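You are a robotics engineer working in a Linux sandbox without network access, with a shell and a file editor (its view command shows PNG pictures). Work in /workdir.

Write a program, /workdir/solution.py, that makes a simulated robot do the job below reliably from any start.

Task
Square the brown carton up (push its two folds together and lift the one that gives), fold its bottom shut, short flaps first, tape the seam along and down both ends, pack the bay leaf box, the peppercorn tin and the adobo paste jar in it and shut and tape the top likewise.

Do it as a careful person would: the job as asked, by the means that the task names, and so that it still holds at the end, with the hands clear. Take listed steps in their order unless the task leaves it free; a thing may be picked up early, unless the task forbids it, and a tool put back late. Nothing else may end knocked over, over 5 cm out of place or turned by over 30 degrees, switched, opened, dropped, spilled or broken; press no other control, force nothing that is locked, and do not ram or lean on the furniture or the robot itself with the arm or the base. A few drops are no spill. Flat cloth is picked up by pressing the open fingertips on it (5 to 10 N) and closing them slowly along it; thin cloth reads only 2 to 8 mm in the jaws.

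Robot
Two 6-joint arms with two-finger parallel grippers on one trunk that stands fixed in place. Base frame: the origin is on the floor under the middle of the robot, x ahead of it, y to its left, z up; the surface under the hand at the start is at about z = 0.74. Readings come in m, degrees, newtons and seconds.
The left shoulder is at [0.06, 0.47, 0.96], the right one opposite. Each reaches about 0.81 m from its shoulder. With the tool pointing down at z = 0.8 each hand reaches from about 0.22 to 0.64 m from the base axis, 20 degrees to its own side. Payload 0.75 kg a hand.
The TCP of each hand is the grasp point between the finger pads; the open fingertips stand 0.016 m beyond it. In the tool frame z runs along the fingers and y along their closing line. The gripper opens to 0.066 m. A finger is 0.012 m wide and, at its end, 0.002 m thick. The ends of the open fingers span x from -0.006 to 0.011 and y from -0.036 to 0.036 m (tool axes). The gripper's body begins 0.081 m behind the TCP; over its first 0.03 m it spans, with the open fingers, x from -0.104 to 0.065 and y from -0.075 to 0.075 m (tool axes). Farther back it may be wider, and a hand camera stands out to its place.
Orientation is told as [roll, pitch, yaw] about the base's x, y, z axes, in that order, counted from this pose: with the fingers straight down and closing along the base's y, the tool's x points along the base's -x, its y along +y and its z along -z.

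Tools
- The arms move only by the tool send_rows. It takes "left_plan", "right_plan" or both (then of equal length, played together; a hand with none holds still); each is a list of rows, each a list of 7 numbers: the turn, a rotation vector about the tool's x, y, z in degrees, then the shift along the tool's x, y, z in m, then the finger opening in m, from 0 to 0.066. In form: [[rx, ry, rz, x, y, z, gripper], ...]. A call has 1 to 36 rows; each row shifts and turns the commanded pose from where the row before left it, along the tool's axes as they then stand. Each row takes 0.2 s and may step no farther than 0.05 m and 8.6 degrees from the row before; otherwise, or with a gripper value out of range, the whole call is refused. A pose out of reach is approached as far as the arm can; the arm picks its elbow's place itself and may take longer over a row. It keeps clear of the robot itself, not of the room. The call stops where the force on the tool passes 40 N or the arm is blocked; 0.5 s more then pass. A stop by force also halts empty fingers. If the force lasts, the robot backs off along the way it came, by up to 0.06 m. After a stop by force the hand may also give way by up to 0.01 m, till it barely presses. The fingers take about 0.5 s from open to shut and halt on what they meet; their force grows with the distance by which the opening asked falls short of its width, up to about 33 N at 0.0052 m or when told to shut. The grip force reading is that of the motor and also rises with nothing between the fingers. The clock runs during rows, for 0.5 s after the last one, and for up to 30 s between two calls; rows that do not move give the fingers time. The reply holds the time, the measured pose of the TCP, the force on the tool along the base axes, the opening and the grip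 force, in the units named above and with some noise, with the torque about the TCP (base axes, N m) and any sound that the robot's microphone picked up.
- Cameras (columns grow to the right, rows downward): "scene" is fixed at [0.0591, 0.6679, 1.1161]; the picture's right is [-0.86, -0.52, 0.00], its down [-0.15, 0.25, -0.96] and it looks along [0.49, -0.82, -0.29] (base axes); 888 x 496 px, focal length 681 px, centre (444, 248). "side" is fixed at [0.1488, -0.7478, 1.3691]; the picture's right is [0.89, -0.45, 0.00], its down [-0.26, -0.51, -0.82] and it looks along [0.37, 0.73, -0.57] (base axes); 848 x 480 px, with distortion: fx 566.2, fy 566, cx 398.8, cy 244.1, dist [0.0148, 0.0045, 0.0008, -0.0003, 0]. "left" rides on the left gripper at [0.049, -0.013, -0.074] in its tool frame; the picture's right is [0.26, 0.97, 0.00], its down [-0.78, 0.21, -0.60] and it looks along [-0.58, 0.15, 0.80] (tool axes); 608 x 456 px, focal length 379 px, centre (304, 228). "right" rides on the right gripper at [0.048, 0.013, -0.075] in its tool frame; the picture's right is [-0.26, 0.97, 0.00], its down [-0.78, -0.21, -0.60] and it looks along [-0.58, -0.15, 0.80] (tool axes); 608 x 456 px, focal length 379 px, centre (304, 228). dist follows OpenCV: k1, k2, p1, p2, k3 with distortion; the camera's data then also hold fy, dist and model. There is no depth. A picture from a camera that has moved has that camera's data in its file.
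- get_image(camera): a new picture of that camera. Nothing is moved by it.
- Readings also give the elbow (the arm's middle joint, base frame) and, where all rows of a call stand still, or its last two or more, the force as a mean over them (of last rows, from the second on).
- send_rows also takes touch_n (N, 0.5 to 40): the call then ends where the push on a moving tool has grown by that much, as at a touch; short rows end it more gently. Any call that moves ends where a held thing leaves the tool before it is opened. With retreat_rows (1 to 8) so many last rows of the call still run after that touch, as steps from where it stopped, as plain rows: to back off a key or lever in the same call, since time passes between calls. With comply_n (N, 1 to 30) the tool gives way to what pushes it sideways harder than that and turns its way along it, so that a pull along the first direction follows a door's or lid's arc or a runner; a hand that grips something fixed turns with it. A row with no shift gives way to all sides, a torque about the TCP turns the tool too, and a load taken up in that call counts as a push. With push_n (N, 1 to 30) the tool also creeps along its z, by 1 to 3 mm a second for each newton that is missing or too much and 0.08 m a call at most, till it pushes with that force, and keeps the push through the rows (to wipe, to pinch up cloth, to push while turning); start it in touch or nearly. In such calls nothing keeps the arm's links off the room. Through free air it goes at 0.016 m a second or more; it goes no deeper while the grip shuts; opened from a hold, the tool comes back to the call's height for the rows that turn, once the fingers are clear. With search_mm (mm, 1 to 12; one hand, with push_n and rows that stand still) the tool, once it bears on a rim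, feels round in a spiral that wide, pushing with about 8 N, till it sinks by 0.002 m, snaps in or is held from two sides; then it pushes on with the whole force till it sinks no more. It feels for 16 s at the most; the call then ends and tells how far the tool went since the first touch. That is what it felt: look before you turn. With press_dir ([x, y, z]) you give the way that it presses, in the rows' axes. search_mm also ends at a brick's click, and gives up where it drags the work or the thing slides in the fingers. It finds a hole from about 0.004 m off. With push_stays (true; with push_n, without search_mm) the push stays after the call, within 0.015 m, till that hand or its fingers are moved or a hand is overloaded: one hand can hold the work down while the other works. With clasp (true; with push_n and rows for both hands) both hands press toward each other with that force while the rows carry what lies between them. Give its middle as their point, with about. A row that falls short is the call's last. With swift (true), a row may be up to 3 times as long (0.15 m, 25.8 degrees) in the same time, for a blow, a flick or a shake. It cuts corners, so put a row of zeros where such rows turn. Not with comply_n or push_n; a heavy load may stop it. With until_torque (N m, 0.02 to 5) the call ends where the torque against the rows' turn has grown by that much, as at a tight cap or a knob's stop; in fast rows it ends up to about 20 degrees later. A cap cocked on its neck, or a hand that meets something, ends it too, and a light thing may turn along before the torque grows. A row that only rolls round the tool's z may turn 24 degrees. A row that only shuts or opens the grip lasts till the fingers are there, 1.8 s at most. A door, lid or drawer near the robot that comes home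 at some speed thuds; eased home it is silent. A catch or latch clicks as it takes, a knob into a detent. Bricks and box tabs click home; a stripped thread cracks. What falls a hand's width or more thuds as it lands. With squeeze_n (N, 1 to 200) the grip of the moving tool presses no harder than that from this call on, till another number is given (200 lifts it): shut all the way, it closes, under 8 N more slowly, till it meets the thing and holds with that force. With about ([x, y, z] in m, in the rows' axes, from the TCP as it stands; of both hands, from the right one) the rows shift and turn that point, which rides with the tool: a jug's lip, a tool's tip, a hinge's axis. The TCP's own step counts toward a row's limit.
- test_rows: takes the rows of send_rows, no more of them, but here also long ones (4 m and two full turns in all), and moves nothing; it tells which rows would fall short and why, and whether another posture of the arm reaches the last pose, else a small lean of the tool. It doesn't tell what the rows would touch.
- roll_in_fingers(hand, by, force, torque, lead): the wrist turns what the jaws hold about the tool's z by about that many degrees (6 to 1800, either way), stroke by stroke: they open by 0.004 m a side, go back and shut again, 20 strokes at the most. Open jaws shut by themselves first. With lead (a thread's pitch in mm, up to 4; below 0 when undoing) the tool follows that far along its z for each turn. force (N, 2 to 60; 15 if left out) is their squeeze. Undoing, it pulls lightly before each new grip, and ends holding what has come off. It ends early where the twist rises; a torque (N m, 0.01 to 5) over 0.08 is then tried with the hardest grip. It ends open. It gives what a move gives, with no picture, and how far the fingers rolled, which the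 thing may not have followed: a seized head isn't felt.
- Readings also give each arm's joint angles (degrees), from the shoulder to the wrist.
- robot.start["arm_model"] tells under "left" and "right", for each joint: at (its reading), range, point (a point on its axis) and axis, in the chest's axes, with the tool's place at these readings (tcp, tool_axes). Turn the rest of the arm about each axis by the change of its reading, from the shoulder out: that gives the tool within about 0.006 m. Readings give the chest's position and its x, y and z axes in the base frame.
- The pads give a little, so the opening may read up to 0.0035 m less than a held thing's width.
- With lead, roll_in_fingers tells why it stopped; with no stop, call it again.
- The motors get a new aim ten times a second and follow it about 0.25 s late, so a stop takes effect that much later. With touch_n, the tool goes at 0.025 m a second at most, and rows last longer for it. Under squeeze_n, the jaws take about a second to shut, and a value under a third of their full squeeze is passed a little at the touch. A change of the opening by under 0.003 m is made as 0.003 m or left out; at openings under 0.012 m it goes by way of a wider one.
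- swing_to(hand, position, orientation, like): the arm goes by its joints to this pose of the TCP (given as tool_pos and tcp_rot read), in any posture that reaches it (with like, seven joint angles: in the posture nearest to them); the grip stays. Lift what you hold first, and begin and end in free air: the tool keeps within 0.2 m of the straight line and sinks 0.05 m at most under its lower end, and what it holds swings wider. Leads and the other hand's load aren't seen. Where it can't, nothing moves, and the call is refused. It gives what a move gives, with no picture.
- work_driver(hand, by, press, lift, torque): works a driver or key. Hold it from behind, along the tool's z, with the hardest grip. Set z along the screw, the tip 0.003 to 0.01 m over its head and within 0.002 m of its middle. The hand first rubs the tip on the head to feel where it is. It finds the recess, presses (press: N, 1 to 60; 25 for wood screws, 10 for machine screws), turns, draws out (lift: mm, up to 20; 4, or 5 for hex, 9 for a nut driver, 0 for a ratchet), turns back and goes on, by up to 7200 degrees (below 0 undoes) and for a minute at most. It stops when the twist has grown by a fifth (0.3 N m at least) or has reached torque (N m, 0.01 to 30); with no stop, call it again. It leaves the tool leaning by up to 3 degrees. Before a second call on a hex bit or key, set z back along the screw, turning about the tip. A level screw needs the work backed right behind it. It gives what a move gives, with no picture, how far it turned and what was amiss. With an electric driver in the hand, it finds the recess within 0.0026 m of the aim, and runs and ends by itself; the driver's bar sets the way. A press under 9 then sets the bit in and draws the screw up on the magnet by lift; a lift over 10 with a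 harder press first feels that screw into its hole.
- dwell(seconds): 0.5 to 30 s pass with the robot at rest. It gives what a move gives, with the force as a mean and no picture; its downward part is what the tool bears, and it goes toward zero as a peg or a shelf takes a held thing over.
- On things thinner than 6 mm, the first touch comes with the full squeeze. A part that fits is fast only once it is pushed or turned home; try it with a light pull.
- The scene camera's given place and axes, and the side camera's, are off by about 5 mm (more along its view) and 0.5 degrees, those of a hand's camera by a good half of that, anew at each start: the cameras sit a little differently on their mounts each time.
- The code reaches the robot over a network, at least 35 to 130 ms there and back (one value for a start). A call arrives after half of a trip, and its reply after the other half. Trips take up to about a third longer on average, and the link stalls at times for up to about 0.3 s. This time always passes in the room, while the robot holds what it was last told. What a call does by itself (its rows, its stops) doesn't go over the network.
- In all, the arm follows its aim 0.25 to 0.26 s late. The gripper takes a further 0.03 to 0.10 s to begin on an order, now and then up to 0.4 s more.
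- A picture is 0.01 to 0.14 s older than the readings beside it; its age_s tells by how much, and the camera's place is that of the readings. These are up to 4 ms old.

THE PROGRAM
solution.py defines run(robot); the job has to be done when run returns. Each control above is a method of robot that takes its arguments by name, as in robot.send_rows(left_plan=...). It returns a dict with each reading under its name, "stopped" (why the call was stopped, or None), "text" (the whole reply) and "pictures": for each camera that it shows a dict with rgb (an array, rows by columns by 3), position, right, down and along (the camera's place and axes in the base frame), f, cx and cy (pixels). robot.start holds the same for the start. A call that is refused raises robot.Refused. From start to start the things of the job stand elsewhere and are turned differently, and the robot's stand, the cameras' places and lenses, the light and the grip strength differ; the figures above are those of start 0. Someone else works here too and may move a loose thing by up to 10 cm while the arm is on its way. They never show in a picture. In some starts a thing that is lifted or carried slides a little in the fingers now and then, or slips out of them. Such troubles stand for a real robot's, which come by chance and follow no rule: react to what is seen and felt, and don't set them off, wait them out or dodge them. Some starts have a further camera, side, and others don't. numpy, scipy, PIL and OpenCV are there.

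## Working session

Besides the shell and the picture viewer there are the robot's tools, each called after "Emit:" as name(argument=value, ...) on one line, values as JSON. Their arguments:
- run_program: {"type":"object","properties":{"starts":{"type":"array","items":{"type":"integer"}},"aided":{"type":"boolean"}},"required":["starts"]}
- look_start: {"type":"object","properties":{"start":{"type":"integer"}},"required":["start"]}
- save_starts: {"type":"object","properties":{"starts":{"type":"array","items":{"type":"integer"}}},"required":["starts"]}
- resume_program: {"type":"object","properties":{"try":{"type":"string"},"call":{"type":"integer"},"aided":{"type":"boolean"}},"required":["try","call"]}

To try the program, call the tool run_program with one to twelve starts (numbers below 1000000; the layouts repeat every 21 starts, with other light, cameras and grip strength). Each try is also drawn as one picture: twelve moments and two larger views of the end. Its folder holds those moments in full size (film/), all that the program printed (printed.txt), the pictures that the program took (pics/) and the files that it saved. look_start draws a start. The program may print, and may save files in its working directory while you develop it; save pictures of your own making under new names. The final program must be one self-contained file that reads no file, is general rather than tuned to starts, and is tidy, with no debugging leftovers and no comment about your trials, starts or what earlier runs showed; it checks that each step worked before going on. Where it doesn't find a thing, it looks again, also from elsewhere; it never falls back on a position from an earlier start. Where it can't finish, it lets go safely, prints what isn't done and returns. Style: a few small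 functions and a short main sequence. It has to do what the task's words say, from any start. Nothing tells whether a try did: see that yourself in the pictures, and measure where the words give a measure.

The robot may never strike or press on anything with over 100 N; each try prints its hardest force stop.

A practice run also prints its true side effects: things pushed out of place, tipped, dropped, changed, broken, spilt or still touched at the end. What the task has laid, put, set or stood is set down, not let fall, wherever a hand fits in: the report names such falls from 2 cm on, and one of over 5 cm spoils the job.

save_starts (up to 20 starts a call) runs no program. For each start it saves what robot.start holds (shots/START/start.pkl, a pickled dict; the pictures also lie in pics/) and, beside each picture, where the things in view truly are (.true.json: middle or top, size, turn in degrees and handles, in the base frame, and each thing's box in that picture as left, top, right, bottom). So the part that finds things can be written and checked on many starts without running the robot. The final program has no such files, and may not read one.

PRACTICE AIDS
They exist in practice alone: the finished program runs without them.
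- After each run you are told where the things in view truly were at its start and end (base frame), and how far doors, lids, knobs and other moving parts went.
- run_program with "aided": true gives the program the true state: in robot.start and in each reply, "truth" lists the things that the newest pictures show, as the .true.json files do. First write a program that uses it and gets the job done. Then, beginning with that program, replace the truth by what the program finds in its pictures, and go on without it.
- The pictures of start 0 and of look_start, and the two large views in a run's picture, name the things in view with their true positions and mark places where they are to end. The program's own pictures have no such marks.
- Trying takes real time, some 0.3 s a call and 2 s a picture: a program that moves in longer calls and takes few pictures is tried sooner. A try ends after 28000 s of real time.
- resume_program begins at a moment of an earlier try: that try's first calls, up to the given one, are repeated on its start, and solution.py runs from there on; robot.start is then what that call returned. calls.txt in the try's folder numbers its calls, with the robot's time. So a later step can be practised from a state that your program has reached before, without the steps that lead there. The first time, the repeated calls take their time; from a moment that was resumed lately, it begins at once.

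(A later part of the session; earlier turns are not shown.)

```bash
cd /workdir && for s in 520 521 529 530 534 510 514 515 516; do echo == $s; grep -E 'TROUBLE|FAILED|\] ready|short t|creased|deep' runs/095_start$s/log.txt | cut -c1-150 | tail -10 | grep -E 'TROUBLE|creased|short t|deep'; done
```

```text
== 520
[559] short t=980 l:e-1/-1/-0 F-9/12/5 o0 r:e0/-1/1 F-4/-4/1 o0 w 89.2 b 90/90/90/90 t 0/32/0/0 344/-179/792 89/90
[560] short t=984 l:e-2/-3/0 F-8/9/7 o0 r:e1/-1/2 F1/-1/-1 o0 w 89.2 b 90/90/90/90 t 0/84/0/0 344/-179/792 89/90
[562] creased t=987 l:e-1/-2/3 F1/-2/-6 o0 r:e-0/-0/-1 F2/1/-6 o0 w 89.2 b 90/90/90/90 t 0/41/0/0 344/-179/792 89/90
[569] short t=997 l:e2/0/1 F-7/11/3 o0 r:e-0/-2/-1 F-5/-8/3 o31 w 89.2 b 90/90/90/90 t 30/41/0/0 344/-181/792 89/90
[570] short t=1000 l:e3/-0/2 F-5/5/3 o0 r:e-2/4/-2 F0/-0/6 o30 w 89.2 b 90/90/90/90 t 79/41/0/0 344/-181/792 89/90
[572] creased t=1003 l:e-1/-2/3 F2/-2/-6 o0 r:e-0/2/1 F1/1/-6 o30 w 89.2 b 90/90/90/90 t 38/41/0/0 345/-181/792 89/90
[575] deep t=1017 l:e-2/-3/5 F6/-4/-3 o0 r:e-4/3/-6 F0/2/5 o30 w 89.2 b 90/90/90/90 t 113/41/0/0 344/-182/792 89/90
[578] deep t=1033 l:e-2/-3/7 F5/-2/-2 o0 r:e-1/-1/-6 F1/-1/5 o30 w 89.2 b 90/90/90/90 t 66/118/0/0 344/-182/792 89/90
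== 521
[594] short t=1066 l:e1/1/-0 F-10/14/5 o0 r:e3/-1/3 F-6/-5/2 o0 w 89.6 b 90/90/90/90 t 2/33/1/1 359/-168/792 82/90
[595] short t=1070 l:e0/-2/3 F-2/4/7 o0 r:e4/-2/3 F-6/-2/2 o0 w 89.6 b 90/90/90/90 t 2/84/1/1 359/-168/792 82/90
[597] creased t=1073 l:e1/4/4 F-0/-2/-6 o0 r:e-1/-5/-2 F2/-0/-7 o0 w 89.6 b 90/90/90/90 t 2/42/1/1 359/-168/792 82/90
[604] short t=1084 l:e3/2/-1 F-3/7/2 o0 r:e0/-1/0 F-7/-8/3 o30 w 89.6 b 90/90/90/90 t 30/42/1/1 359/-169/792 82/90
[605] short t=1088 l:e3/2/0 F-3/3/3 o0 r:e0/5/0 F2/2/7 o30 w 89.6 b 90/90/90/90 t 77/42/1/1 359/-170/792 82/90
[607] creased t=1091 l:e1/2/-0 F1/-1/-6 o0 r:e-0/0/2 F1/1/-7 o30 w 89.6 b 90/90/90/90 t 38/42/1/1 360/-170/792 82/90
[610] deep t=1104 l:e-4/2/4 F8/-4/-4 o0 r:e-1/2/-4 F1/3/5 o30 w 89.6 b 90/90/90/90 t 111/42/1/1 359/-172/792 82/90
[613] deep t=1121 l:e-4/2/7 F4/-2/-2 o0 r:e1/-1/-4 F-4/-6/4 o30 w 89.6 b 90/90/90/90 t 65/116/1/1 359/-172/792 82/90
== 529
[597] short t=1098 l:e4/4/-1 F-10/16/6 o0 r:e2/-3/3 F-8/-4/0 o0 w 89.7 b 90/90/90/90 t 1/25/0/1 351/-181/792 83/90
[598] short t=1102 l:e3/2/2 F-8/11/7 o0 r:e2/-3/3 F-4/-3/2 o0 w 89.7 b 90/90/90/90 t 1/78/0/1 352/-181/792 83/90
[600] creased t=1104 l:e2/2/5 F1/-1/-7 o0 r:e-0/-2/-1 F-0/2/-5 o0 w 89.7 b 90/90/90/90 t 1/38/0/1 352/-181/792 83/90
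[607] short t=1115 l:e2/-1/3 F-9/11/4 o0 r:e0/-3/-2 F-9/-8/3 o30 w 89.7 b 90/90/90/90 t 30/38/0/1 352/-182/792 82/90
[608] short t=1119 l:e2/-1/3 F-4/5/3 o0 r:e1/2/-2 F3/3/6 o30 w 89.7 b 90/90/90/90 t 80/38/0/1 352/-182/792 82/90
[610] creased t=1122 l:e-1/1/2 F1/-1/-6 o0 r:e3/-2/-1 F1/0/-6 o30 w 89.7 b 90/90/90/90 t 39/38/0/1 352/-182/792 82/90
[613] deep t=1136 l:e-4/0/4 F7/-5/-2 o0 r:e-1/-2/-6 F1/1/5 o30 w 89.7 b 90/90/90/90 t 116/38/0/1 352/-183/792 82/90
[616] deep t=1152 l:e-5/0/6 F4/-4/-2 o0 r:e-0/-5/-8 F-5/-5/4 o30 w 89.7 b 90/90/90/90 t 68/119/0/1 351/-183/792 82/90
== 530
[581] short t=1082 l:e1/2/-4 F-5/9/3 o0 r:e1/1/0 F-8/-5/4 o0 w 89.7 b 90/90/90/90 t 0/30/0/-0 354/-171/792 82/90
[582] short t=1086 l:e-2/0/-4 F-10/10/7 o0 r:e1/1/0 F-7/-2/1 o0 w 89.6 b 90/90/90/90 t 0/86/0/-0 354/-171/792 82/90
[584] creased t=1089 l:e2/1/-1 F4/-4/-6 o0 r:e-3/-0/0 F1/1/-6 o0 w 89.6 b 90/90/90/90 t 0/42/0/-0 354/-171/792 82/90
[591] short t=1100 l:e2/2/-2 F-2/7/2 o0 r:e-3/-1/0 F-8/-8/4 o30 w 89.6 b 90/90/90/90 t 27/42/0/-0 354/-171/792 82/90
[592] short t=1103 l:e2/2/-3 F-1/2/2 o0 r:e-2/5/0 F3/2/8 o30 w 89.6 b 90/90/90/90 t 77/42/0/-0 354/-171/792 82/90
[594] creased t=1106 l:e1/3/-0 F1/-1/-6 o0 r:e-1/-1/0 F1/1/-6 o30 w 89.6 b 90/90/90/90 t 37/42/0/-0 354/-171/792 82/90
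[597] deep t=1120 l:e1/1/4 F8/-5/-3 o0 r:e-3/1/-4 F2/2/5 o30 w 89.6 b 90/90/90/90 t 113/42/0/-0 353/-173/792 82/90
[600] deep t=1137 l:e1/1/6 F4/-2/-1 o0 r:e-1/-2/-7 F1/-1/5 o30 w 89.6 b 90/90/90/90 t 66/117/0/-0 353/-172/792 82/90
== 534
[680] short t=1210 l:e-0/4/-2 F-9/16/6 o0 r:e2/-1/3 F-9/-4/1 o0 w 89.6 b 90/90/90/90 t 0/29/1/1 347/-187/792 82/90
[681] short t=1214 l:e-6/-1/-2 F-10/12/7 o0 r:e3/-1/3 F-6/-1/0 o0 w 89.6 b 90/90/90/90 t 0/88/1/1 348/-187/792 82/90
[683] creased t=1216 l:e-2/2/3 F0/-1/-5 o0 r:e1/-2/-0 F0/-1/-6 o0 w 89.6 b 90/90/90/90 t 0/43/1/1 348/-187/792 82/90
[690] short t=1227 l:e2/1/1 F-4/9/3 o0 r:e-1/-0/1 F-9/-8/3 o30 w 89.6 b 90/90/90/90 t 30/43/1/1 347/-189/792 81/90
[691] short t=1231 l:e3/1/1 F-9/11/3 o0 r:e-0/3/-0 F-0/-0/6 o30 w 89.6 b 90/90/90/90 t 78/43/1/1 347/-189/792 81/90
[693] creased t=1233 l:e0/1/4 F1/-2/-6 o0 r:e1/1/-0 F1/0/-6 o30 w 89.6 b 90/90/90/90 t 37/43/1/1 348/-188/792 81/90
[696] deep t=1247 l:e3/3/6 F7/-4/-4 o0 r:e-2/2/-3 F0/1/5 o30 w 89.6 b 90/90/90/90 t 111/43/1/1 347/-189/792 81/90
[699] deep t=1264 l:e2/3/8 F7/-5/-2 o0 r:e3/-4/-3 F1/-1/6 o30 w 89.6 b 90/90/90/90 t 65/112/1/1 347/-189/792 81/90
== 510
[574] short t=1024 l:e2/-1/0 F-10/13/6 o0 r:e1/0/-0 F-8/-6/4 o0 w 89.5 b 90/90/90/90 t 0/37/1/-0 363/-169/792 82/90
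[575] short t=1027 l:e1/-3/1 F-7/8/6 o0 r:e2/-0/-0 F-5/-1/1 o0 w 89.5 b 90/90/90/90 t 0/88/1/-0 363/-169/792 82/90
[577] creased t=1030 l:e0/-1/4 F7/-7/-5 o0 r:e-1/0/-2 F1/1/-5 o0 w 89.5 b 90/90/90/90 t 0/43/1/-0 363/-169/792 82/90
[582] short t=1039 l:e4/2/-1 F-3/7/2 o0 r:e-1/-2/1 F-7/-7/3 o30 w 89.5 b 90/90/90/90 t 29/43/1/-0 363/-171/792 82/90
[583] short t=1043 l:e4/1/-0 F5/-1/1 o0 r:e-1/2/0 F3/0/6 o30 w 89.5 b 90/90/90/90 t 77/43/1/-0 363/-173/792 82/90
[585] creased t=1046 l:e-2/2/2 F2/-2/-6 o0 r:e1/-3/1 F2/1/-6 o30 w 89.5 b 90/90/90/90 t 37/43/1/-0 363/-173/792 82/90
[588] deep t=1060 l:e-3/-0/5 F6/-3/-3 o0 r:e-3/1/-3 F1/2/4 o30 w 89.5 b 90/90/90/90 t 112/43/1/-0 363/-174/792 82/90
[591] deep t=1076 l:e-4/-0/7 F3/-2/-2 o0 r:e0/-4/-5 F-4/-6/5 o30 w 89.5 b 90/90/90/90 t 66/116/1/-0 363/-174/792 82/90
== 514
[534] short t=967 l:e2/2/-2 F-10/13/6 o0 r:e2/-0/2 F-7/-4/2 o0 w 89.2 b 90/90/90/90 t 0/30/0/-0 354/-172/792 80/90
[535] short t=971 l:e-0/-1/-2 F-9/10/7 o0 r:e2/-0/2 F-7/-2/2 o0 w 89.2 b 90/90/90/90 t 0/86/0/-0 354/-172/792 80/90
[537] creased t=974 l:e-1/0/-0 F2/-1/-5 o0 r:e-1/-0/-2 F-0/1/-6 o0 w 89.2 b 90/90/90/90 t 0/42/0/-0 354/-172/792 80/90
[543] short t=983 l:e5/1/-0 F-9/12/3 o0 r:e0/-2/-0 F-9/-7/3 o31 w 89.2 b 90/90/90/90 t 27/42/0/-0 354/-173/792 80/90
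[544] short t=987 l:e5/1/0 F-6/8/3 o0 r:e0/2/-2 F-2/-0/4 o30 w 89.2 b 90/90/90/90 t 78/42/0/-0 354/-173/792 80/90
[546] creased t=989 l:e1/2/1 F2/-1/-5 o0 r:e3/-3/-0 F-0/0/-6 o30 w 89.2 b 90/90/90/90 t 38/42/0/-0 354/-173/792 80/90
[549] deep t=1003 l:e1/2/3 F6/-4/-2 o0 r:e-1/-1/-4 F2/3/5 o30 w 89.2 b 90/90/90/90 t 113/42/0/-0 353/-174/792 80/90
[552] deep t=1019 l:e0/2/6 F4/-2/-2 o0 r:e3/-5/-6 F1/-2/4 o30 w 89.2 b 90/90/90/90 t 66/116/0/-0 352/-175/792 80/90
== 515
[579] short t=1032 l:e4/4/-3 F-9/15/6 o0 r:e3/1/3 F-2/-3/0 o0 w 89.5 b 90/90/90/90 t 1/26/1/0 361/-167/792 82/90
[580] short t=1036 l:e2/1/-2 F-9/9/8 o0 r:e4/0/4 F-2/-2/1 o0 w 89.5 b 90/90/90/90 t 1/84/1/0 361/-167/792 82/90
[582] creased t=1039 l:e2/2/-0 F2/-2/-6 o0 r:e2/-1/-0 F0/0/-6 o0 w 89.5 b 90/90/90/90 t 1/41/1/0 361/-167/792 82/90
[589] short t=1049 l:e3/2/-2 F-9/11/5 o0 r:e-0/-0/1 F-10/-8/2 o30 w 89.5 b 90/90/90/90 t 27/41/1/0 361/-167/792 82/90
[590] short t=1052 l:e2/2/-3 F-5/7/4 o0 r:e1/2/1 F3/2/7 o30 w 89.5 b 90/90/90/90 t 75/41/1/0 361/-167/792 82/90
[592] creased t=1055 l:e1/2/-2 F2/-2/-6 o0 r:e1/-3/1 F-0/-1/-5 o30 w 89.5 b 90/90/90/90 t 36/41/1/0 361/-167/792 82/90
[595] deep t=1069 l:e-1/2/1 F8/-5/-3 o0 r:e-2/0/-4 F2/2/6 o30 w 89.5 b 90/90/90/90 t 113/41/1/0 360/-169/792 82/90
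[598] deep t=1085 l:e-2/2/4 F5/-3/-2 o0 r:e3/-4/-5 F2/-1/4 o30 w 89.5 b 90/90/90/90 t 66/114/1/0 361/-168/792 81/90
== 516
[570] short t=1021 l:e1/-1/-2 F-11/14/6 o0 r:e3/0/4 F-9/-6/2 o0 w 89.5 b 90/90/90/90 t 1/32/1/1 355/-168/792 81/90
[571] short t=1025 l:e1/-2/-0 F-9/10/8 o0 r:e4/0/4 F-7/-3/1 o0 w 89.5 b 90/90/90/90 t 1/83/1/1 355/-168/792 81/90
[573] creased t=1027 l:e3/-2/0 F10/-9/-5 o0 r:e-2/4/-0 F2/0/-6 o0 w 89.5 b 90/90/90/90 t 1/41/1/1 355/-168/792 81/90
[578] short t=1036 l:e5/1/1 F-5/10/4 o0 r:e-0/1/-1 F-7/-7/4 o30 w 89.5 b 90/90/90/90 t 29/40/1/1 355/-169/792 81/90
[579] short t=1040 l:e5/0/0 F-2/4/1 o0 r:e-1/3/-2 F2/3/7 o30 w 89.5 b 90/90/90/90 t 79/40/1/1 355/-169/792 81/90
[581] creased t=1042 l:e-3/3/2 F1/-1/-7 o0 r:e1/-3/-3 F1/1/-6 o30 w 89.5 b 90/90/90/90 t 38/40/1/1 355/-169/792 81/90
[584] deep t=1056 l:e-1/1/4 F7/-4/-3 o0 r:e-2/-0/-5 F1/2/5 o30 w 89.5 b 90/90/90/90 t 115/40/1/1 354/-171/792 81/90
[587] deep t=1072 l:e-2/1/7 F4/-2/-2 o0 r:e3/-4/-5 F-3/-4/4 o30 w 89.5 b 90/90/90/90 t 68/116/1/1 353/-172/792 81/90
```

```bash
cd /workdir && cat src/k_job.py src/z_main.py; sed -n 95,135p src/h_plan.py
```

```text
# ---------------------------------------------------------------- the job

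class Job:
    """The steps of the job. Each sees what came of it, and can be begun again after trouble."""

    def __init__(self, rig):
        self.rig = rig
        self.guesses = []               # what the carton may be like, the likeliest first
        self.in_hand = None             # the arm that holds something, what that is, and how to put it back
        self.lost = None                # the arm that has lost something, and what
        self.waiting = [BAY, TIN, JAR]
        self.flaws = []
        self.room = self.carton = self.views = self.landing = self.gun_home = None

    def survey(self):
        rig = self.rig
        flat, views = calibrate(rig)
        foot = flat.points(FLAT_RIM)[:, 0]
        room = self.room = Room(min(0.29, foot.min()), foot.max() + 0.02)
        if room.back < 0.57:
            behind = V(room.back, HOME.place[1], TABLE)
            view = view_from(rig, rig.right, behind + V(-0.17, 0, 0.42), behind)
            room.back = max(room.back, bare_depth(view, behind))
        say('    front %.3f back %.3f (%.3f)' % (room.front, room.back, foot.max() + 0.02))
        for arm, kind, side in ((rig.right, GUN, V(0.45, -0.57, TABLE)), (rig.left, TRAY, V(0.48, 0.15, TABLE))):
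            room.note(kind, look_for(rig, arm, kind, find(views, kind, side, 0.3) or Site(side, 0)))
        tray = room.site(TRAY)
        for kind in self.waiting:
            room.note(kind, look_for(rig, rig.left, kind, find(views, kind, tray.place, 0.15) or tray))
        park(rig, rig.left)
        self.gun_home, self.carton = room.site(GUN), Carton(flat, 'lying', STANDING, True, 88)

    def make_room(self):
        """Chooses where to work, and moves the gun aside if it is in the way there."""
        room = self.room
        squaring = squaring_site(room, self.carton.site, [GUN])
        inverted = closing_site(room, self.carton.but(lie='inverted'), [GUN])
        upright = closing_site(room, self.carton.but(lie='upright'), [GUN, *self.waiting])
        self.landing = {'inverted': landing_site(room, UPEND, inverted, 0), 'lying': lying_site(room),
                        'upright': landing_site(room, STAND_UP, upright, 0.07)}
        clasps = [(squaring, UPEND, False), (self.landing['inverted'], UPEND, True),
                  (self.landing['lying'], STAND_UP, False), (self.landing['upright'], STAND_UP, True)]
        handy = Site(np.minimum(self.gun_home.place, V(0.49, 0, TABLE)), self.gun_home.yaw)
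        room.parking = parking_site(room, handy, squaring, clasps)
        if not parking_site(room, room.site(GUN), squaring, clasps[:2]).near(room.site(GUN), 0.012, 5):
            self.fetch_gun()
            self.lay_gun(room.parking)

    def fetch_gun(self):
        gun = find_lying(self.rig, self.room, self.rig.right, GUN)
        self.in_hand = self.rig.right, GUN, lambda: self.lay_gun(self.room.parking)
        take_gun(self.rig, gun)
        if cosd(gun.yaw - self.room.parking.yaw) < 0.7:
            bring_round(self.rig, raised(pivoting(self.room.parking, 44), 0.07))

    def lay_gun(self, site):
        lay_gun_down(self.rig, self.room.note(GUN, site))
        self.in_hand = None

    def return_gun(self):
        for _ in range(3):
            if find_lying(self.rig, self.room, self.rig.right, GUN).near(self.gun_home, 0.025, 15):
                return
            self.fetch_gun()
            self.lay_gun(self.gun_home)
        raise Trouble('the tape gun is not in its place')

    def see(self, arms=None):
        """Finds the carton again, and which of the guesses about it is right."""
        for _ in range(3):
            self.views = carton_views(self.rig, arms or self.rig.arms, self.guesses[0])
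            fits = sorted((fit_carton(self.views, guess) for guess in self.guesses), key=lambda fit: -fit[0])
            if {SHUT, AJAR} <= {guess.flaps for guess in self.guesses}:
                is_shut = slot_width(self.views[-1], fits[0][2].rim) < 0.005
                say('      slot %.0f' % (1000 * slot_width(self.views[-1], fits[0][2].rim)))
                fits = [fit for fit in fits if (fit[2].flaps == SHUT) == is_shut]
            _, share, best = fits[0]
            self.carton = best.but(site=best.site.facing(np.mean([guess.site.yaw for guess in self.guesses])))
            told(BOX, self.carton.site, '')
            if share > 0.4 and self.carton.site.near(self.guesses[0].site, 0.05, 360):
                self.guesses = [self.carton]
                return self.carton
            self.guesses = [guess.but(site=Site(self.carton.site.place, guess.site.yaw)) for guess in self.guesses]
        raise Trouble('the carton is not seen as it should be')

    def expect(self, **changes):
        """Notes what a move should make of the carton, beside what it was before."""
        self.guesses = [self.carton.but(**changes), self.carton]

    def carry(self, choose):
        """Carries the carton to the site that is chosen for it, unless it may stay where it is."""
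        for _ in range(3):
            before, goal = self.carton, choose()
            if before.site.near(goal, 0.012, 5):
                return
            self.expect(site=goal)
            tumble(self.rig, before.site, goal, shifting(self.room, before, goal))
            self.see()
        raise Trouble('the carton could not be moved to its place')

    def place_flat(self):
        for tries in range(8):
            flat = look_for(self.rig, self.rig.right, FLAT, self.carton.site.moved(u=0.075)).moved(u=-0.075)
            self.carton = self.carton.but(site=flat, skew=90)
            goal = squaring_site(self.room, flat)
            if flat.near(goal, 0.006 + 0.002 * tries, 2 + 0.5 * tries):
                return
            degrees = goal.yaw - flat.yaw
            stop = swivelling_site(self.room, flat, goal) if abs(degrees) > 2 else goal
            if abs(degrees) > 2 and flat.near(stop, 0.025, 1):
                self.expect(site=swivelled(flat, degrees))
                swivel(self.rig, flat, degrees)
            else:
                self.expect(site=Site(stop.place, flat.yaw))
                slide(self.rig, flat, stop.place)
            self.carton = self.guesses[0]
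        raise Trouble('the flat carton could not be moved to its place')

    def square_up(self):
        for _ in range(3):
            if self.carton.lie != 'lying' or self.carton.skew < 5:
                return
            if self.carton.skew > 80:
                self.place_flat()
            self.guesses = [self.carton.but(skew=skew) for skew in (0, 40, 85)]
            square(self.rig, self.carton.site, min(84, 90 - self.carton.skew))
            self.see()
        raise Trouble('the carton does not stay square')

    def upend(self):
        self.square_up()
        self.turn_over(UPEND)

    def turn_over(self, how):
        before = self.carton
        if before.lie == how.before:
            self.expect(site=self.landing[how.after], lie=how.after, flaps=STANDING, open_below=how is UPEND,
                        skew=before.skew * (how is UPEND))
            tumble(self.rig, before.site, self.landing[how.after], how)
            self.see()
        if self.carton.lie != how.after:
            raise Trouble('the carton did not turn over')

    def shut(self):
        """Folds the upper flaps, and leaves the left hand holding the long ones down."""
        rig = self.rig
        self.carry(lambda: closing_site(self.room, self.carton, [GUN, BOX], self.carton.site))
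        for before, after, fold in ((STANDING, SHORT_IN, fold_short_flaps), (SHORT_IN, NEAR_IN, fold_near_flap)):
            if self.carton.flaps == before:
                self.expect(flaps=after)
                fold(rig, self.carton.rim)
                if self.see().flaps != after:
                    raise Trouble('a flap did not stay folded')
        before = self.carton
        if before.flaps == SHUT:
            return take_hold(rig, before.rim)
        self.guesses = [before.but(flaps=flaps) for flaps in (SHUT, AJAR, NEAR_IN)]
        fold_long_flaps(rig, before.rim, 30 * (before.flaps == AJAR))
        if self.see([rig.right]).flaps != SHUT:
            raise Trouble('the long flaps are not shut')

    def tape_end(self, last=False):
        """Shuts the carton, and tapes the right half of its seam and the end wall below that."""
        rig = self.rig
        for _ in range(3):
            self.shut()
            rim = self.carton.rim
            self.guesses = [self.carton, self.carton.but(flaps=AJAR)]
            self.fetch_gun()
            tape_half(rig, rim)
            let_go(rig, rim)
            self.lay_gun(self.gun_home if last else self.room.parking)
            if self.see().flaps != SHUT:
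                raise Trouble('the tape does not hold the flaps')
            if is_taped(rig, self.carton.rim):
                return
        self.flaws.append('the tape has a gap')

    def turn_round(self):
        """Turns the carton end for end, in three stages."""
        last = closing_site(self.room, self.carton, [GUN, BOX]).moved(yaw=-180)
        for yaw in (-130, -220, last.yaw):
            before = self.carton
            if before.site.yaw > yaw + 12:
                goal = last if yaw == last.yaw else turning_site(self.room, before, yaw)
                self.expect(site=goal)
                steer(self.rig, before.rim, led_to(before, goal))
                if self.see().site.yaw > goal.yaw + 12:
                    raise Trouble('the carton did not turn round')
        self.carton = self.carton.but(site=self.carton.site.moved(yaw=180))
        self.guesses = [self.carton]

    def next_to_pack(self):
        """The first thing that can be packed with ease, or else the easiest, and its route."""
        routes = []
        for kind in self.waiting:
            routes.append((*route(self.room, kind), kind))
            say('    route', kind.name, '%.1f' % routes[-1][0], routes[-1][1], routes[-1][2] and (routes[-1][2][0].place[:2], routes[-1][2][1]))
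            if routes[-1][0] < 9:
                break
        cost, grasp, relay, kind = min(routes, key=lambda choice: choice[0])
        if cost > 200:
            raise Trouble(f'the {kind.name} is out of reach')
        return kind, grasp, relay

    def strike_off(self, kind):
        self.waiting.remove(kind)
        del self.room.things[kind.name]

    def is_packed(self, kind):
        """Looks into the carton, and strikes a thing off if it is seen there."""
        box = self.carton.site
        view = view_from(self.rig, self.rig.right, box.at(0, 0, 0.38), box.place, 40)
        inside = view.cover([box.points(block((-0.105, 0.105), (-0.07, 0.07), (0.01, 0.05)))], view.pose)
        say('    inside', [(k.name[:3], int((view.marks(k.colour)[inside > 0] > 0.5).sum())) for k in (BAY, TIN, JAR)])
        if (view.marks(kind.colour)[inside > 0] > 0.5).sum() < 300:
            return False
        self.strike_off(kind)
        return True

    def pack_one(self):
        """Takes the next thing to the carton, by way of a spot between the hands if need be."""
        rig, room = self.rig, self.room
        room.note(BOX, self.carton.site)
        for _ in range(6):
            kind, grasp, relay = self.next_to_pack()
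            arm = getattr(rig, grasp.side)
            park(rig, rig.left if arm is rig.right else rig.right)
            before = room.site(kind)
            item = room.note(kind, look_for(rig, arm, kind, before))
            if not item.near(before, 0.02, 360) or kind.period and abs(sind(item.yaw - before.yaw)) > 0.17:
                continue
            self.in_hand = arm, kind, lambda: put_down(rig, arm, kind, item, grasp)
            item = close_on(rig, arm, kind, item, grasp)
            if abs(grasp.lean) > 7:
                room.note(kind, turn_in_place(rig, arm, kind, item, grasp))
            elif relay:
                lift_up(rig, arm, kind)
                put_down(rig, arm, kind, room.note(kind, relay[0]), relay[1])
            else:
                lift_up(rig, arm, kind)
                put_in(rig, kind, self.carton.site)
                self.in_hand = None
                if not self.is_packed(kind):
                    self.flaws.append(f'the {kind.name} is not seen in the carton')
                    self.strike_off(kind)
                return self.see()
            self.in_hand = None
        raise Trouble(f'the {kind.name} could not be brought to the carton')

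    def pack(self, count):
        while len(self.waiting) > 3 - count:
            self.pack_one()

    def withdraw(self):
        """Lifts both hands clear; puts back what one of them holds, or looks for what it has lost."""
        rig = self.rig
        rig.move(*[arm.line(*way_out(arm), step=0.015) for arm in rig.arms])
        for arm in rig.arms:
            if arm.adrift:
                rig.anchor(arm)
        if self.in_hand:
            arm, kind, put_back = self.in_hand
            if arm.grip == 0 and arm.opening > 0.012:
                put_back()
            elif arm.grip == 0:
                self.lost = arm, kind
                self.room.note(kind, Site(V(*arm.at[0][:2], TABLE), self.room.site(kind).yaw))
            arm.load, arm.lever, self.in_hand = (0, NONE), NONE, None
        if self.lost:
            arm, kind = self.lost
            if kind is GUN or not self.is_packed(kind):
                find_lying(rig, self.room, arm, kind)
            self.lost = None

    def insist(self, step, times=8):
        """Tries a step till it works; after trouble, withdraws and looks at the carton first."""
        for tries in range(times):
            try:
                if tries:
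                    self.withdraw()
                    if self.guesses:
                        self.see()
                return step()
            except (Trouble, ValueError, self.rig.robot.Refused) as error:
                trouble = error
                say('TROUBLE', error, '@', [f.name for f in traceback.extract_tb(error.__traceback__)][1:])
        raise Trouble(trouble)

    def give_up(self):
        """Puts down what is held, returns the gun if that can be done, and takes the hands away."""
        for step in filter(None, (self.withdraw, self.gun_home and self.return_gun, self.withdraw)):
            try:
                self.insist(step, 1)
            except Trouble as trouble:
                print('Not cleared away, as', trouble)


def steps_of(job):
    return [('finding the things', job.survey),
            ('making room', job.make_room),
            ('squaring the carton up', job.square_up),
            ('turning its bottom up', job.upend),
            ('shutting its bottom and taping one end', job.tape_end),
            ('turning it round', job.turn_round),
            ('taping the other end of its bottom', job.tape_end),
            ('laying it on its side', lambda: job.turn_over(LAY_BACK)),
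            ('standing it up', lambda: job.turn_over(STAND_UP)),
            *[(f'packing thing {count} of 3', lambda count=count: job.pack(count)) for count in (1, 2, 3)],
            ('shutting its top and taping one end', job.tape_end),
            ('turning it round again', job.turn_round),
            ('taping the other end of its top', lambda: job.tape_end(last=True)),
            ('putting the tape gun back', job.return_gun)]


def run(robot):
    job = Job(Rig(robot))
    steps = steps_of(job)
    try:
        while steps:
            job.insist(steps[0][1])
            del steps[0]
    except Trouble as trouble:
        print(f'Stopped, as {trouble}. Not done:', '; '.join(name for name, _ in steps))
        job.give_up()
    for flaw in job.flaws:
        print('Not sure to be right:', flaw)
    if not steps and not job.flaws:
        print('The carton is packed, and taped below and above.')
        return [*room.strains(pairs, without), over(0.36, flat.place[0], 0.01), 1.5 * (abs(flat.yaw - start.yaw) > 0.1),
                *[room.crowding(site.points(FLAT_RIM), without) for site in (start.toward(slid, 0.6), slid, flat)]]
    seeds = [(0, -0.03, start.yaw + 95), (-0.03, -0.07, start.yaw + 95), *SEEDS]
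    return best_site(costs, Site(V(0.4, -0.11, TABLE), -95), seeds, V(0.05, 0.05, 20), start)


def swivelling_site(room, start, goal):
    """Where on its way to a goal the flat carton can be swivelled."""
    degrees = goal.yaw - start.yaw

    def costs(flat):
        pose = swivelling(flat, degrees, 0, 0.015)
        return [room.strain('right', pose),
                *[room.crowding(swivelled(flat, degrees * share).points(FLAT_RIM)) for share in (0, 0.5, 1)]]
    return best_site(costs, swivelled(goal, -degrees), SEEDS[:1], V(0.02, 0.02, 0.01))


def folding_poses(rim):
    return [creasing(rim, rim.u, 80, 0.018), creasing(rim, -rim.u, -18, 0.018),
            (left_on_near(rim, -30), wedging(rim, -0.12, OPEN)),
            (left_on_near(rim, 72), wedging(rim, 0, OPEN)),
            (bracing(rim, 0.025), right_on_far(rim, -10))]


def taping_poses(rim):
    return [(holding(rim), rolling(rim, u, 0.07)) for u in (0.2, -0.02)]


def closing_site(room, carton, without, present=None):
    """Where the upper flaps can be shut and taped."""
    def costs(box):
        rim = carton.but(site=box).rim
        pairs = taping_poses(rim) + ([] if carton.flaps == SHUT else folding_poses(rim))
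        return [*room.strains(pairs, without), room.crowding(box.points(rim_points(BOX)), without)]
    return best_site(costs, HOME, SEEDS, V(0.06, 0.06, 10), present)


def landing_site(room, how, liked, free):
    """Where near a liked site a tumble can end, with some free space between the carton and other things."""
    def costs(box):
        foot = box.points(rim_points(BOX))
```

```bash
cd /workdir && for r in runs/089_* runs/088_*; do echo -n "$(basename $r) "; grep -E '\] ready|short t|deep' $r/log.txt | head -5 | sed -E 's/.* w ([0-9.]+) b ([^ ]+) t [^ ]+ ([^ ]+) ([^ ]+).*/w\1 \2 \3 \4 |/' | tr '\n' ' '; echo; done; sed -n 37,62p old/src_v1/f_flaps.py
```

```text
089_start488 w92.0 0/-0/0/0 333/-180/866 -98/90 | w91.9 30/31/0/0 333/-180/866 -99/90 | w91.4 88/79/0/0 334/-180/866 -98/90 | w90.9 43/114/0/0 332/-183/866 -98/90 | w89.3 118/67/0/0 332/-182/866 -98/90 | 
089_start489 w93.7 -0/0/0/0 340/-176/866 -100/90 | w93.0 31/31/0/0 341/-176/866 -100/90 | w92.4 86/80/0/0 341/-176/866 -100/90 | w91.4 43/115/0/0 339/-178/866 -99/90 | w89.7 119/68/0/0 340/-177/866 -99/90 | 
089_start490 w88.7 0/-0/0/0 334/-175/866 -96/90 | w88.7 29/31/0/0 334/-177/866 -96/90 | w88.7 86/81/0/0 334/-177/866 -96/90 | w88.6 42/116/0/0 333/-179/866 -96/90 | w88.1 123/68/0/0 336/-186/866 -96/90 | 
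089_start491 w89.6 0/-0/0/0 334/-178/866 -97/90 | w90.0 28/29/0/0 333/-181/866 -97/90 | w89.9 86/79/0/0 333/-182/866 -97/90 | w89.7 42/115/0/0 332/-185/866 -97/90 | w88.9 119/68/0/0 332/-185/866 -97/90 | 
089_start497 w90.8 0/-0/0/0 336/-174/866 -97/90 | w90.6 28/30/0/0 336/-172/866 -97/90 | w90.0 82/80/0/0 337/-172/866 -96/90 | w89.7 40/117/0/0 336/-174/866 -96/90 | w89.1 119/69/0/0 336/-174/866 -96/90 | 
089_start498 w91.0 0/-0/0/0 333/-173/866 -99/90 | w89.1 29/30/0/0 332/-175/866 -99/90 | w89.4 88/77/0/0 332/-175/866 -100/90 | w89.3 44/112/0/0 331/-179/866 -100/90 | w88.4 116/65/0/0 332/-177/866 -99/90 | 
089_start499 w94.1 -0/0/0/0 313/-177/866 -99/90 | w91.4 32/32/0/0 313/-175/866 -99/90 | w91.1 82/81/0/0 314/-175/866 -99/90 | w90.9 41/116/0/0 312/-177/866 -99/90 | w89.6 120/68/0/0 313/-176/866 -98/90 | 
089_start500 w91.9 0/-0/0/0 340/-177/866 -99/90 | w92.1 27/30/0/0 341/-179/866 -98/90 | w91.9 87/81/0/0 341/-179/866 -98/90 | w91.3 43/116/0/0 340/-181/866 -98/90 | w88.7 122/68/0/0 342/-183/866 -98/90 | 
089_start505 w90.8 0/-0/0/0 331/-179/866 -99/90 | w90.5 26/29/0/0 332/-178/866 -99/90 | w91.2 77/78/0/0 332/-180/866 -99/90 | w90.6 38/114/0/0 330/-183/866 -99/90 | w89.5 118/67/0/0 331/-183/866 -98/90 | 
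089_start513 w95.9 -0/0/0/0 305/-201/866 -102/90 | w94.0 26/31/0/0 307/-201/866 -103/90 | w92.5 82/79/-1/-1 306/-201/866 -102/90 | w91.6 40/114/-1/-1 303/-205/866 -102/90 | w90.2 120/67/-1/-1 304/-204/866 -102/90 | 
089_start519 w96.3 -0/-0/0/0 337/-177/866 -101/90 | w93.0 33/32/0/0 339/-175/866 -101/90 | w92.4 86/81/-0/-1 339/-176/866 -101/90 | w91.4 43/117/-0/-1 336/-178/866 -101/90 | w89.1 127/68/-0/-1 340/-184/866 -101/90 | 
089_start526 w90.4 0/-0/0/0 330/-177/866 -99/90 | w90.2 32/32/0/0 330/-175/866 -99/90 | w89.7 88/81/0/0 331/-175/866 -98/90 | w89.7 45/114/0/0 330/-176/866 -98/90 | w88.8 118/67/0/0 330/-176/866 -98/90 | 
088_start477 w94.3 -0/0/0/0 333/-178/866 -100/90 | w92.5 26/30/0/0 334/-178/866 -100/90 | w92.4 86/81/0/-0 334/-179/866 -100/90 | w91.8 42/118/0/-0 332/-181/866 -100/90 | w89.8 122/69/0/-0 333/-182/866 -99/90 | 
088_start478 w92.9 0/-0/0/0 310/-175/866 -99/90 | w91.9 30/30/0/0 310/-175/866 -99/90 | w92.0 88/77/0/0 310/-175/866 -99/90 | w91.3 44/112/0/0 308/-178/866 -99/90 | w90.0 118/65/0/0 309/-177/866 -98/90 | 
088_start479 w91.0 0/-0/0/0 339/-174/866 -99/90 | w90.6 31/30/0/0 339/-175/866 -98/90 | w90.1 84/78/0/0 340/-175/866 -98/90 | w89.8 42/114/0/0 339/-176/866 -98/90 | w88.9 117/67/0/0 339/-176/866 -98/90 | 
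088_start480 w88.3 0/-0/0/0 331/-176/866 -97/90 | w88.7 24/30/0/0 330/-177/866 -97/90 | w88.6 87/82/0/0 329/-177/866 -97/90 | w88.6 43/118/0/0 329/-180/866 -97/90 | w88.5 122/69/0/0 330/-183/866 -98/90 | 
088_start481 w93.1 0/-0/0/0 333/-171/866 -100/90 | w91.7 30/30/0/0 334/-171/866 -100/90 | w91.3 88/77/0/0 334/-171/866 -100/90 | w90.7 43/113/0/0 332/-175/866 -100/90 | w89.9 119/66/0/0 333/-175/866 -99/90 | 
088_start482 w90.7 0/-0/0/0 327/-173/866 -98/90 | w90.1 30/30/0/0 327/-175/866 -98/90 | w90.4 87/80/0/0 328/-177/866 -98/90 | w90.3 43/115/0/0 327/-179/866 -99/90 | w89.7 119/67/0/0 327/-179/866 -99/90 | 
088_start483 w90.2 0/-0/0/0 332/-177/866 -98/90 | w90.1 28/31/0/0 332/-180/866 -98/90 | w90.1 85/83/0/0 333/-180/866 -98/90 | w89.7 42/119/0/0 331/-182/866 -98/90 | w88.8 124/70/0/0 331/-184/866 -98/90 | 
088_start484 w89.2 -0/-0/0/0 330/-175/866 -99/90 | w89.2 26/29/0/0 330/-172/866 -99/90 | w89.6 83/78/0/0 330/-173/866 -99/90 | w89.4 41/113/0/0 329/-176/866 -99/90 | w88.6 117/66/0/0 330/-176/866 -99/90 | 
088_start485 w88.0 0/-0/0/0 329/-172/866 -97/90 | w88.3 32/32/0/0 329/-171/866 -96/90 | w88.3 86/82/0/0 329/-171/866 -96/90 | w88.3 43/118/0/0 327/-172/866 -96/90 | w87.9 120/70/0/0 327/-173/866 -96/90 | 
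088_start486 w90.2 0/-0/0/0 328/-174/866 -98/90 | w90.2 32/31/0/0 328/-175/866 -98/90 | w91.4 91/82/0/0 328/-178/866 -98/90 | w91.1 45/116/0/0 327/-180/866 -98/90 | w89.8 125/68/0/0 329/-184/866 -98/90 | 
088_start487 w86.9 0/-0/0/0 332/-169/866 -96/90 | w86.9 30/31/0/0 331/-168/866 -96/90 | w87.4 84/82/-0/-0 331/-169/866 -96/90 | w87.4 41/119/-0/-0 330/-170/866 -96/90 | w87.4 120/70/-0/-0 330/-169/866 -96/90 | 
088_start492 w93.2 0/-0/0/0 307/-197/866 -101/90 | w92.1 28/30/0/0 308/-195/866 -101/90 | w91.7 87/79/0/0 308/-196/866 -101/90 | w91.1 43/115/0/0 306/-200/866 -101/90 | w89.2 121/67/0/0 308/-203/866 -101/90 | 
def fold_short_flaps(rig, rim):
    """Folds both at once, so that the light carton stays put, then bends each past level."""
    left, right = rig.left, rig.right
    both = lambda angle: (left_on_short(rim, angle), right_on_short(rim, -rim.u, angle))
    rig.travel(*[raised(pose, 0.06) for pose in both(-18)])
    rig.go(*both(-18))
    rig.settle(left, right)
    show('ready')
    for angles in (np.arange(-12, 31, 3), np.arange(33, 81, 3)):
        rig.move(*zip(*[both(angle) for angle in angles]))
        show('short')
    rig.move(left=left.line(raised(left_on_short(rim.moved(u=-0.1), 0), 0.05),
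                            after=[left_on_short(rim, angle, 0) for angle in range(72, 0, -8)]))
    show('left off')
    for inward, first in ((-rim.u, 81), (rim.u, 24)):
        if first < 80:
            start = right_on_short(rim, inward, first, 0)
            rig.move(right=right.line(raised(start, 0.04), start, step=0.02))
        rig.move(right=[right_on_short(rim, inward, angle, np.interp(angle, (40, 80), (0, 1.2)))
                        for angle in range(first, 116, 4)])
        rig.wait(6)
        show('deep')
        back = [right_on_short(rim, inward, angle, 0) for angle in range(105, 40, -8)]
        rig.move(right=right.line(raised(back[-1], 0.06), after=back))
        show('back')
```

```bash
cd /workdir && grep -n "class Carton" -A40 src/*.py | cut -c1-170 | head -70; grep -n "open_below" src/*.py | cut -c1-200
```

```text
src/d_things.py:115:class Carton(namedtuple('Carton', 'site lie flaps open_below skew')):
src/d_things.py-116-    """The carton as it is, or may be: flaps are the upper ones, and skew is 90 when it is flat."""
src/d_things.py-117-
src/d_things.py-118-    @property
src/d_things.py-119-    def rim(self):
src/d_things.py-120-        return self.site.moved(z=MIDDLE[self.lie] + RIM)
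src/d_things.py-121-
src/d_things.py-122-    def but(self, **changes):
src/d_things.py-123-        return self._replace(**changes)
src/d_things.py-124-
src/d_things.py-125-    def bodies(self):
src/d_things.py-126-        """The corners of the walls and of each flap that stands out from them."""
src/d_things.py-127-        bodies = [block((-END, END), (-SIDE_WALL, SIDE_WALL), (-RIM - 0.001, RIM + 0.001))]
src/d_things.py-128-        for azimuth, angle in zip((0, 180, 90, -90), self.flaps):
src/d_things.py-129-            half, reach, sunk = (0.108, 0.0765, 0) if azimuth % 180 else (0.073, 0.1115, 0.003)
src/d_things.py-130-            for side, fold in [(1, angle)] + [(-1, 0)] * self.open_below:
src/d_things.py-131-                flap = block((-0.002, 0.0015), (-half, half), (0, FLAP)) @ ry(math.radians(fold)).T
src/d_things.py-132-                bodies.append(Site(NONE, azimuth).points(flap + V(-reach, 0, RIM - sunk)) * V(1, 1, side))
src/d_things.py-133-        if self.lie == 'lying':
src/d_things.py-134-            rise = V(sind(self.skew), 0, cosd(self.skew))
src/d_things.py-135-            shape, middle = np.array([X, -rise, Y]), Z * BOARD + rise * WIDE / 2
src/d_things.py-136-        else:
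src/d_things.py-137-            shape, middle = np.array([X, heading(90 - self.skew), Z]), Z * MIDDLE[self.lie]
src/d_things.py-138-        return [self.site.points(body @ shape + middle) for body in bodies]
src/d_things.py-139-
src/d_things.py-140-
src/d_things.py-141-def carton_views(rig, arms, carton):
src/d_things.py-142-    """Pictures of the carton from above its left and its right end."""
src/d_things.py-143-    eyes = {rig.left: V(-0.09, 0.2, 0.36), rig.right: V(-0.05, -0.22, 0.36)}
src/d_things.py-144-    spot = carton.site.at(0, 0, MIDDLE[carton.lie] + 0.02)
src/d_things.py-145-    rig.travel(*[arm in arms and looking(arm.side, spot + eyes[arm], spot, bearing(-eyes[arm])) for arm in rig.arms])
src/d_things.py-146-    return [rig.look(arm) for arm in arms]
src/d_things.py-147-
src/d_things.py-148-
src/d_things.py-149-def fit_carton(views, guess):
src/d_things.py-150-    """How well the pictures bear a guess out (pixels, less for flaps at other angles; share), and it refined."""
src/d_things.py-151-    at = lambda x: guess.but(site=Site(V(x[0], x[1], TABLE), x[2]), skew=x[3])
src/d_things.py-152-    loose = guess.open_below * (15 if guess.lie == 'lying' else 0.7)
src/d_things.py-153-    x, share, pixels = fit_outline(views, CARD, lambda x: at(x).but(flaps=x[4:]).bodies(),
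src/d_things.py-154-                                   (*guess.site.place[:2], guess.site.yaw, guess.skew, *guess.flaps),
src/d_things.py-155-                                   (0.05, 0.05, 20, loose, *[0.1 if guess.flaps == SHUT else 8] * 4))
src/d_things.py:115:class Carton(namedtuple('Carton', 'site lie flaps open_below skew')):
src/d_things.py:130:            for side, fold in [(1, angle)] + [(-1, 0)] * self.open_below:
src/d_things.py:152:    loose = guess.open_below * (15 if guess.lie == 'lying' else 0.7)
src/k_job.py:139:            self.expect(site=self.landing[how.after], lie=how.after, flaps=STANDING, open_below=how is UPEND,
```

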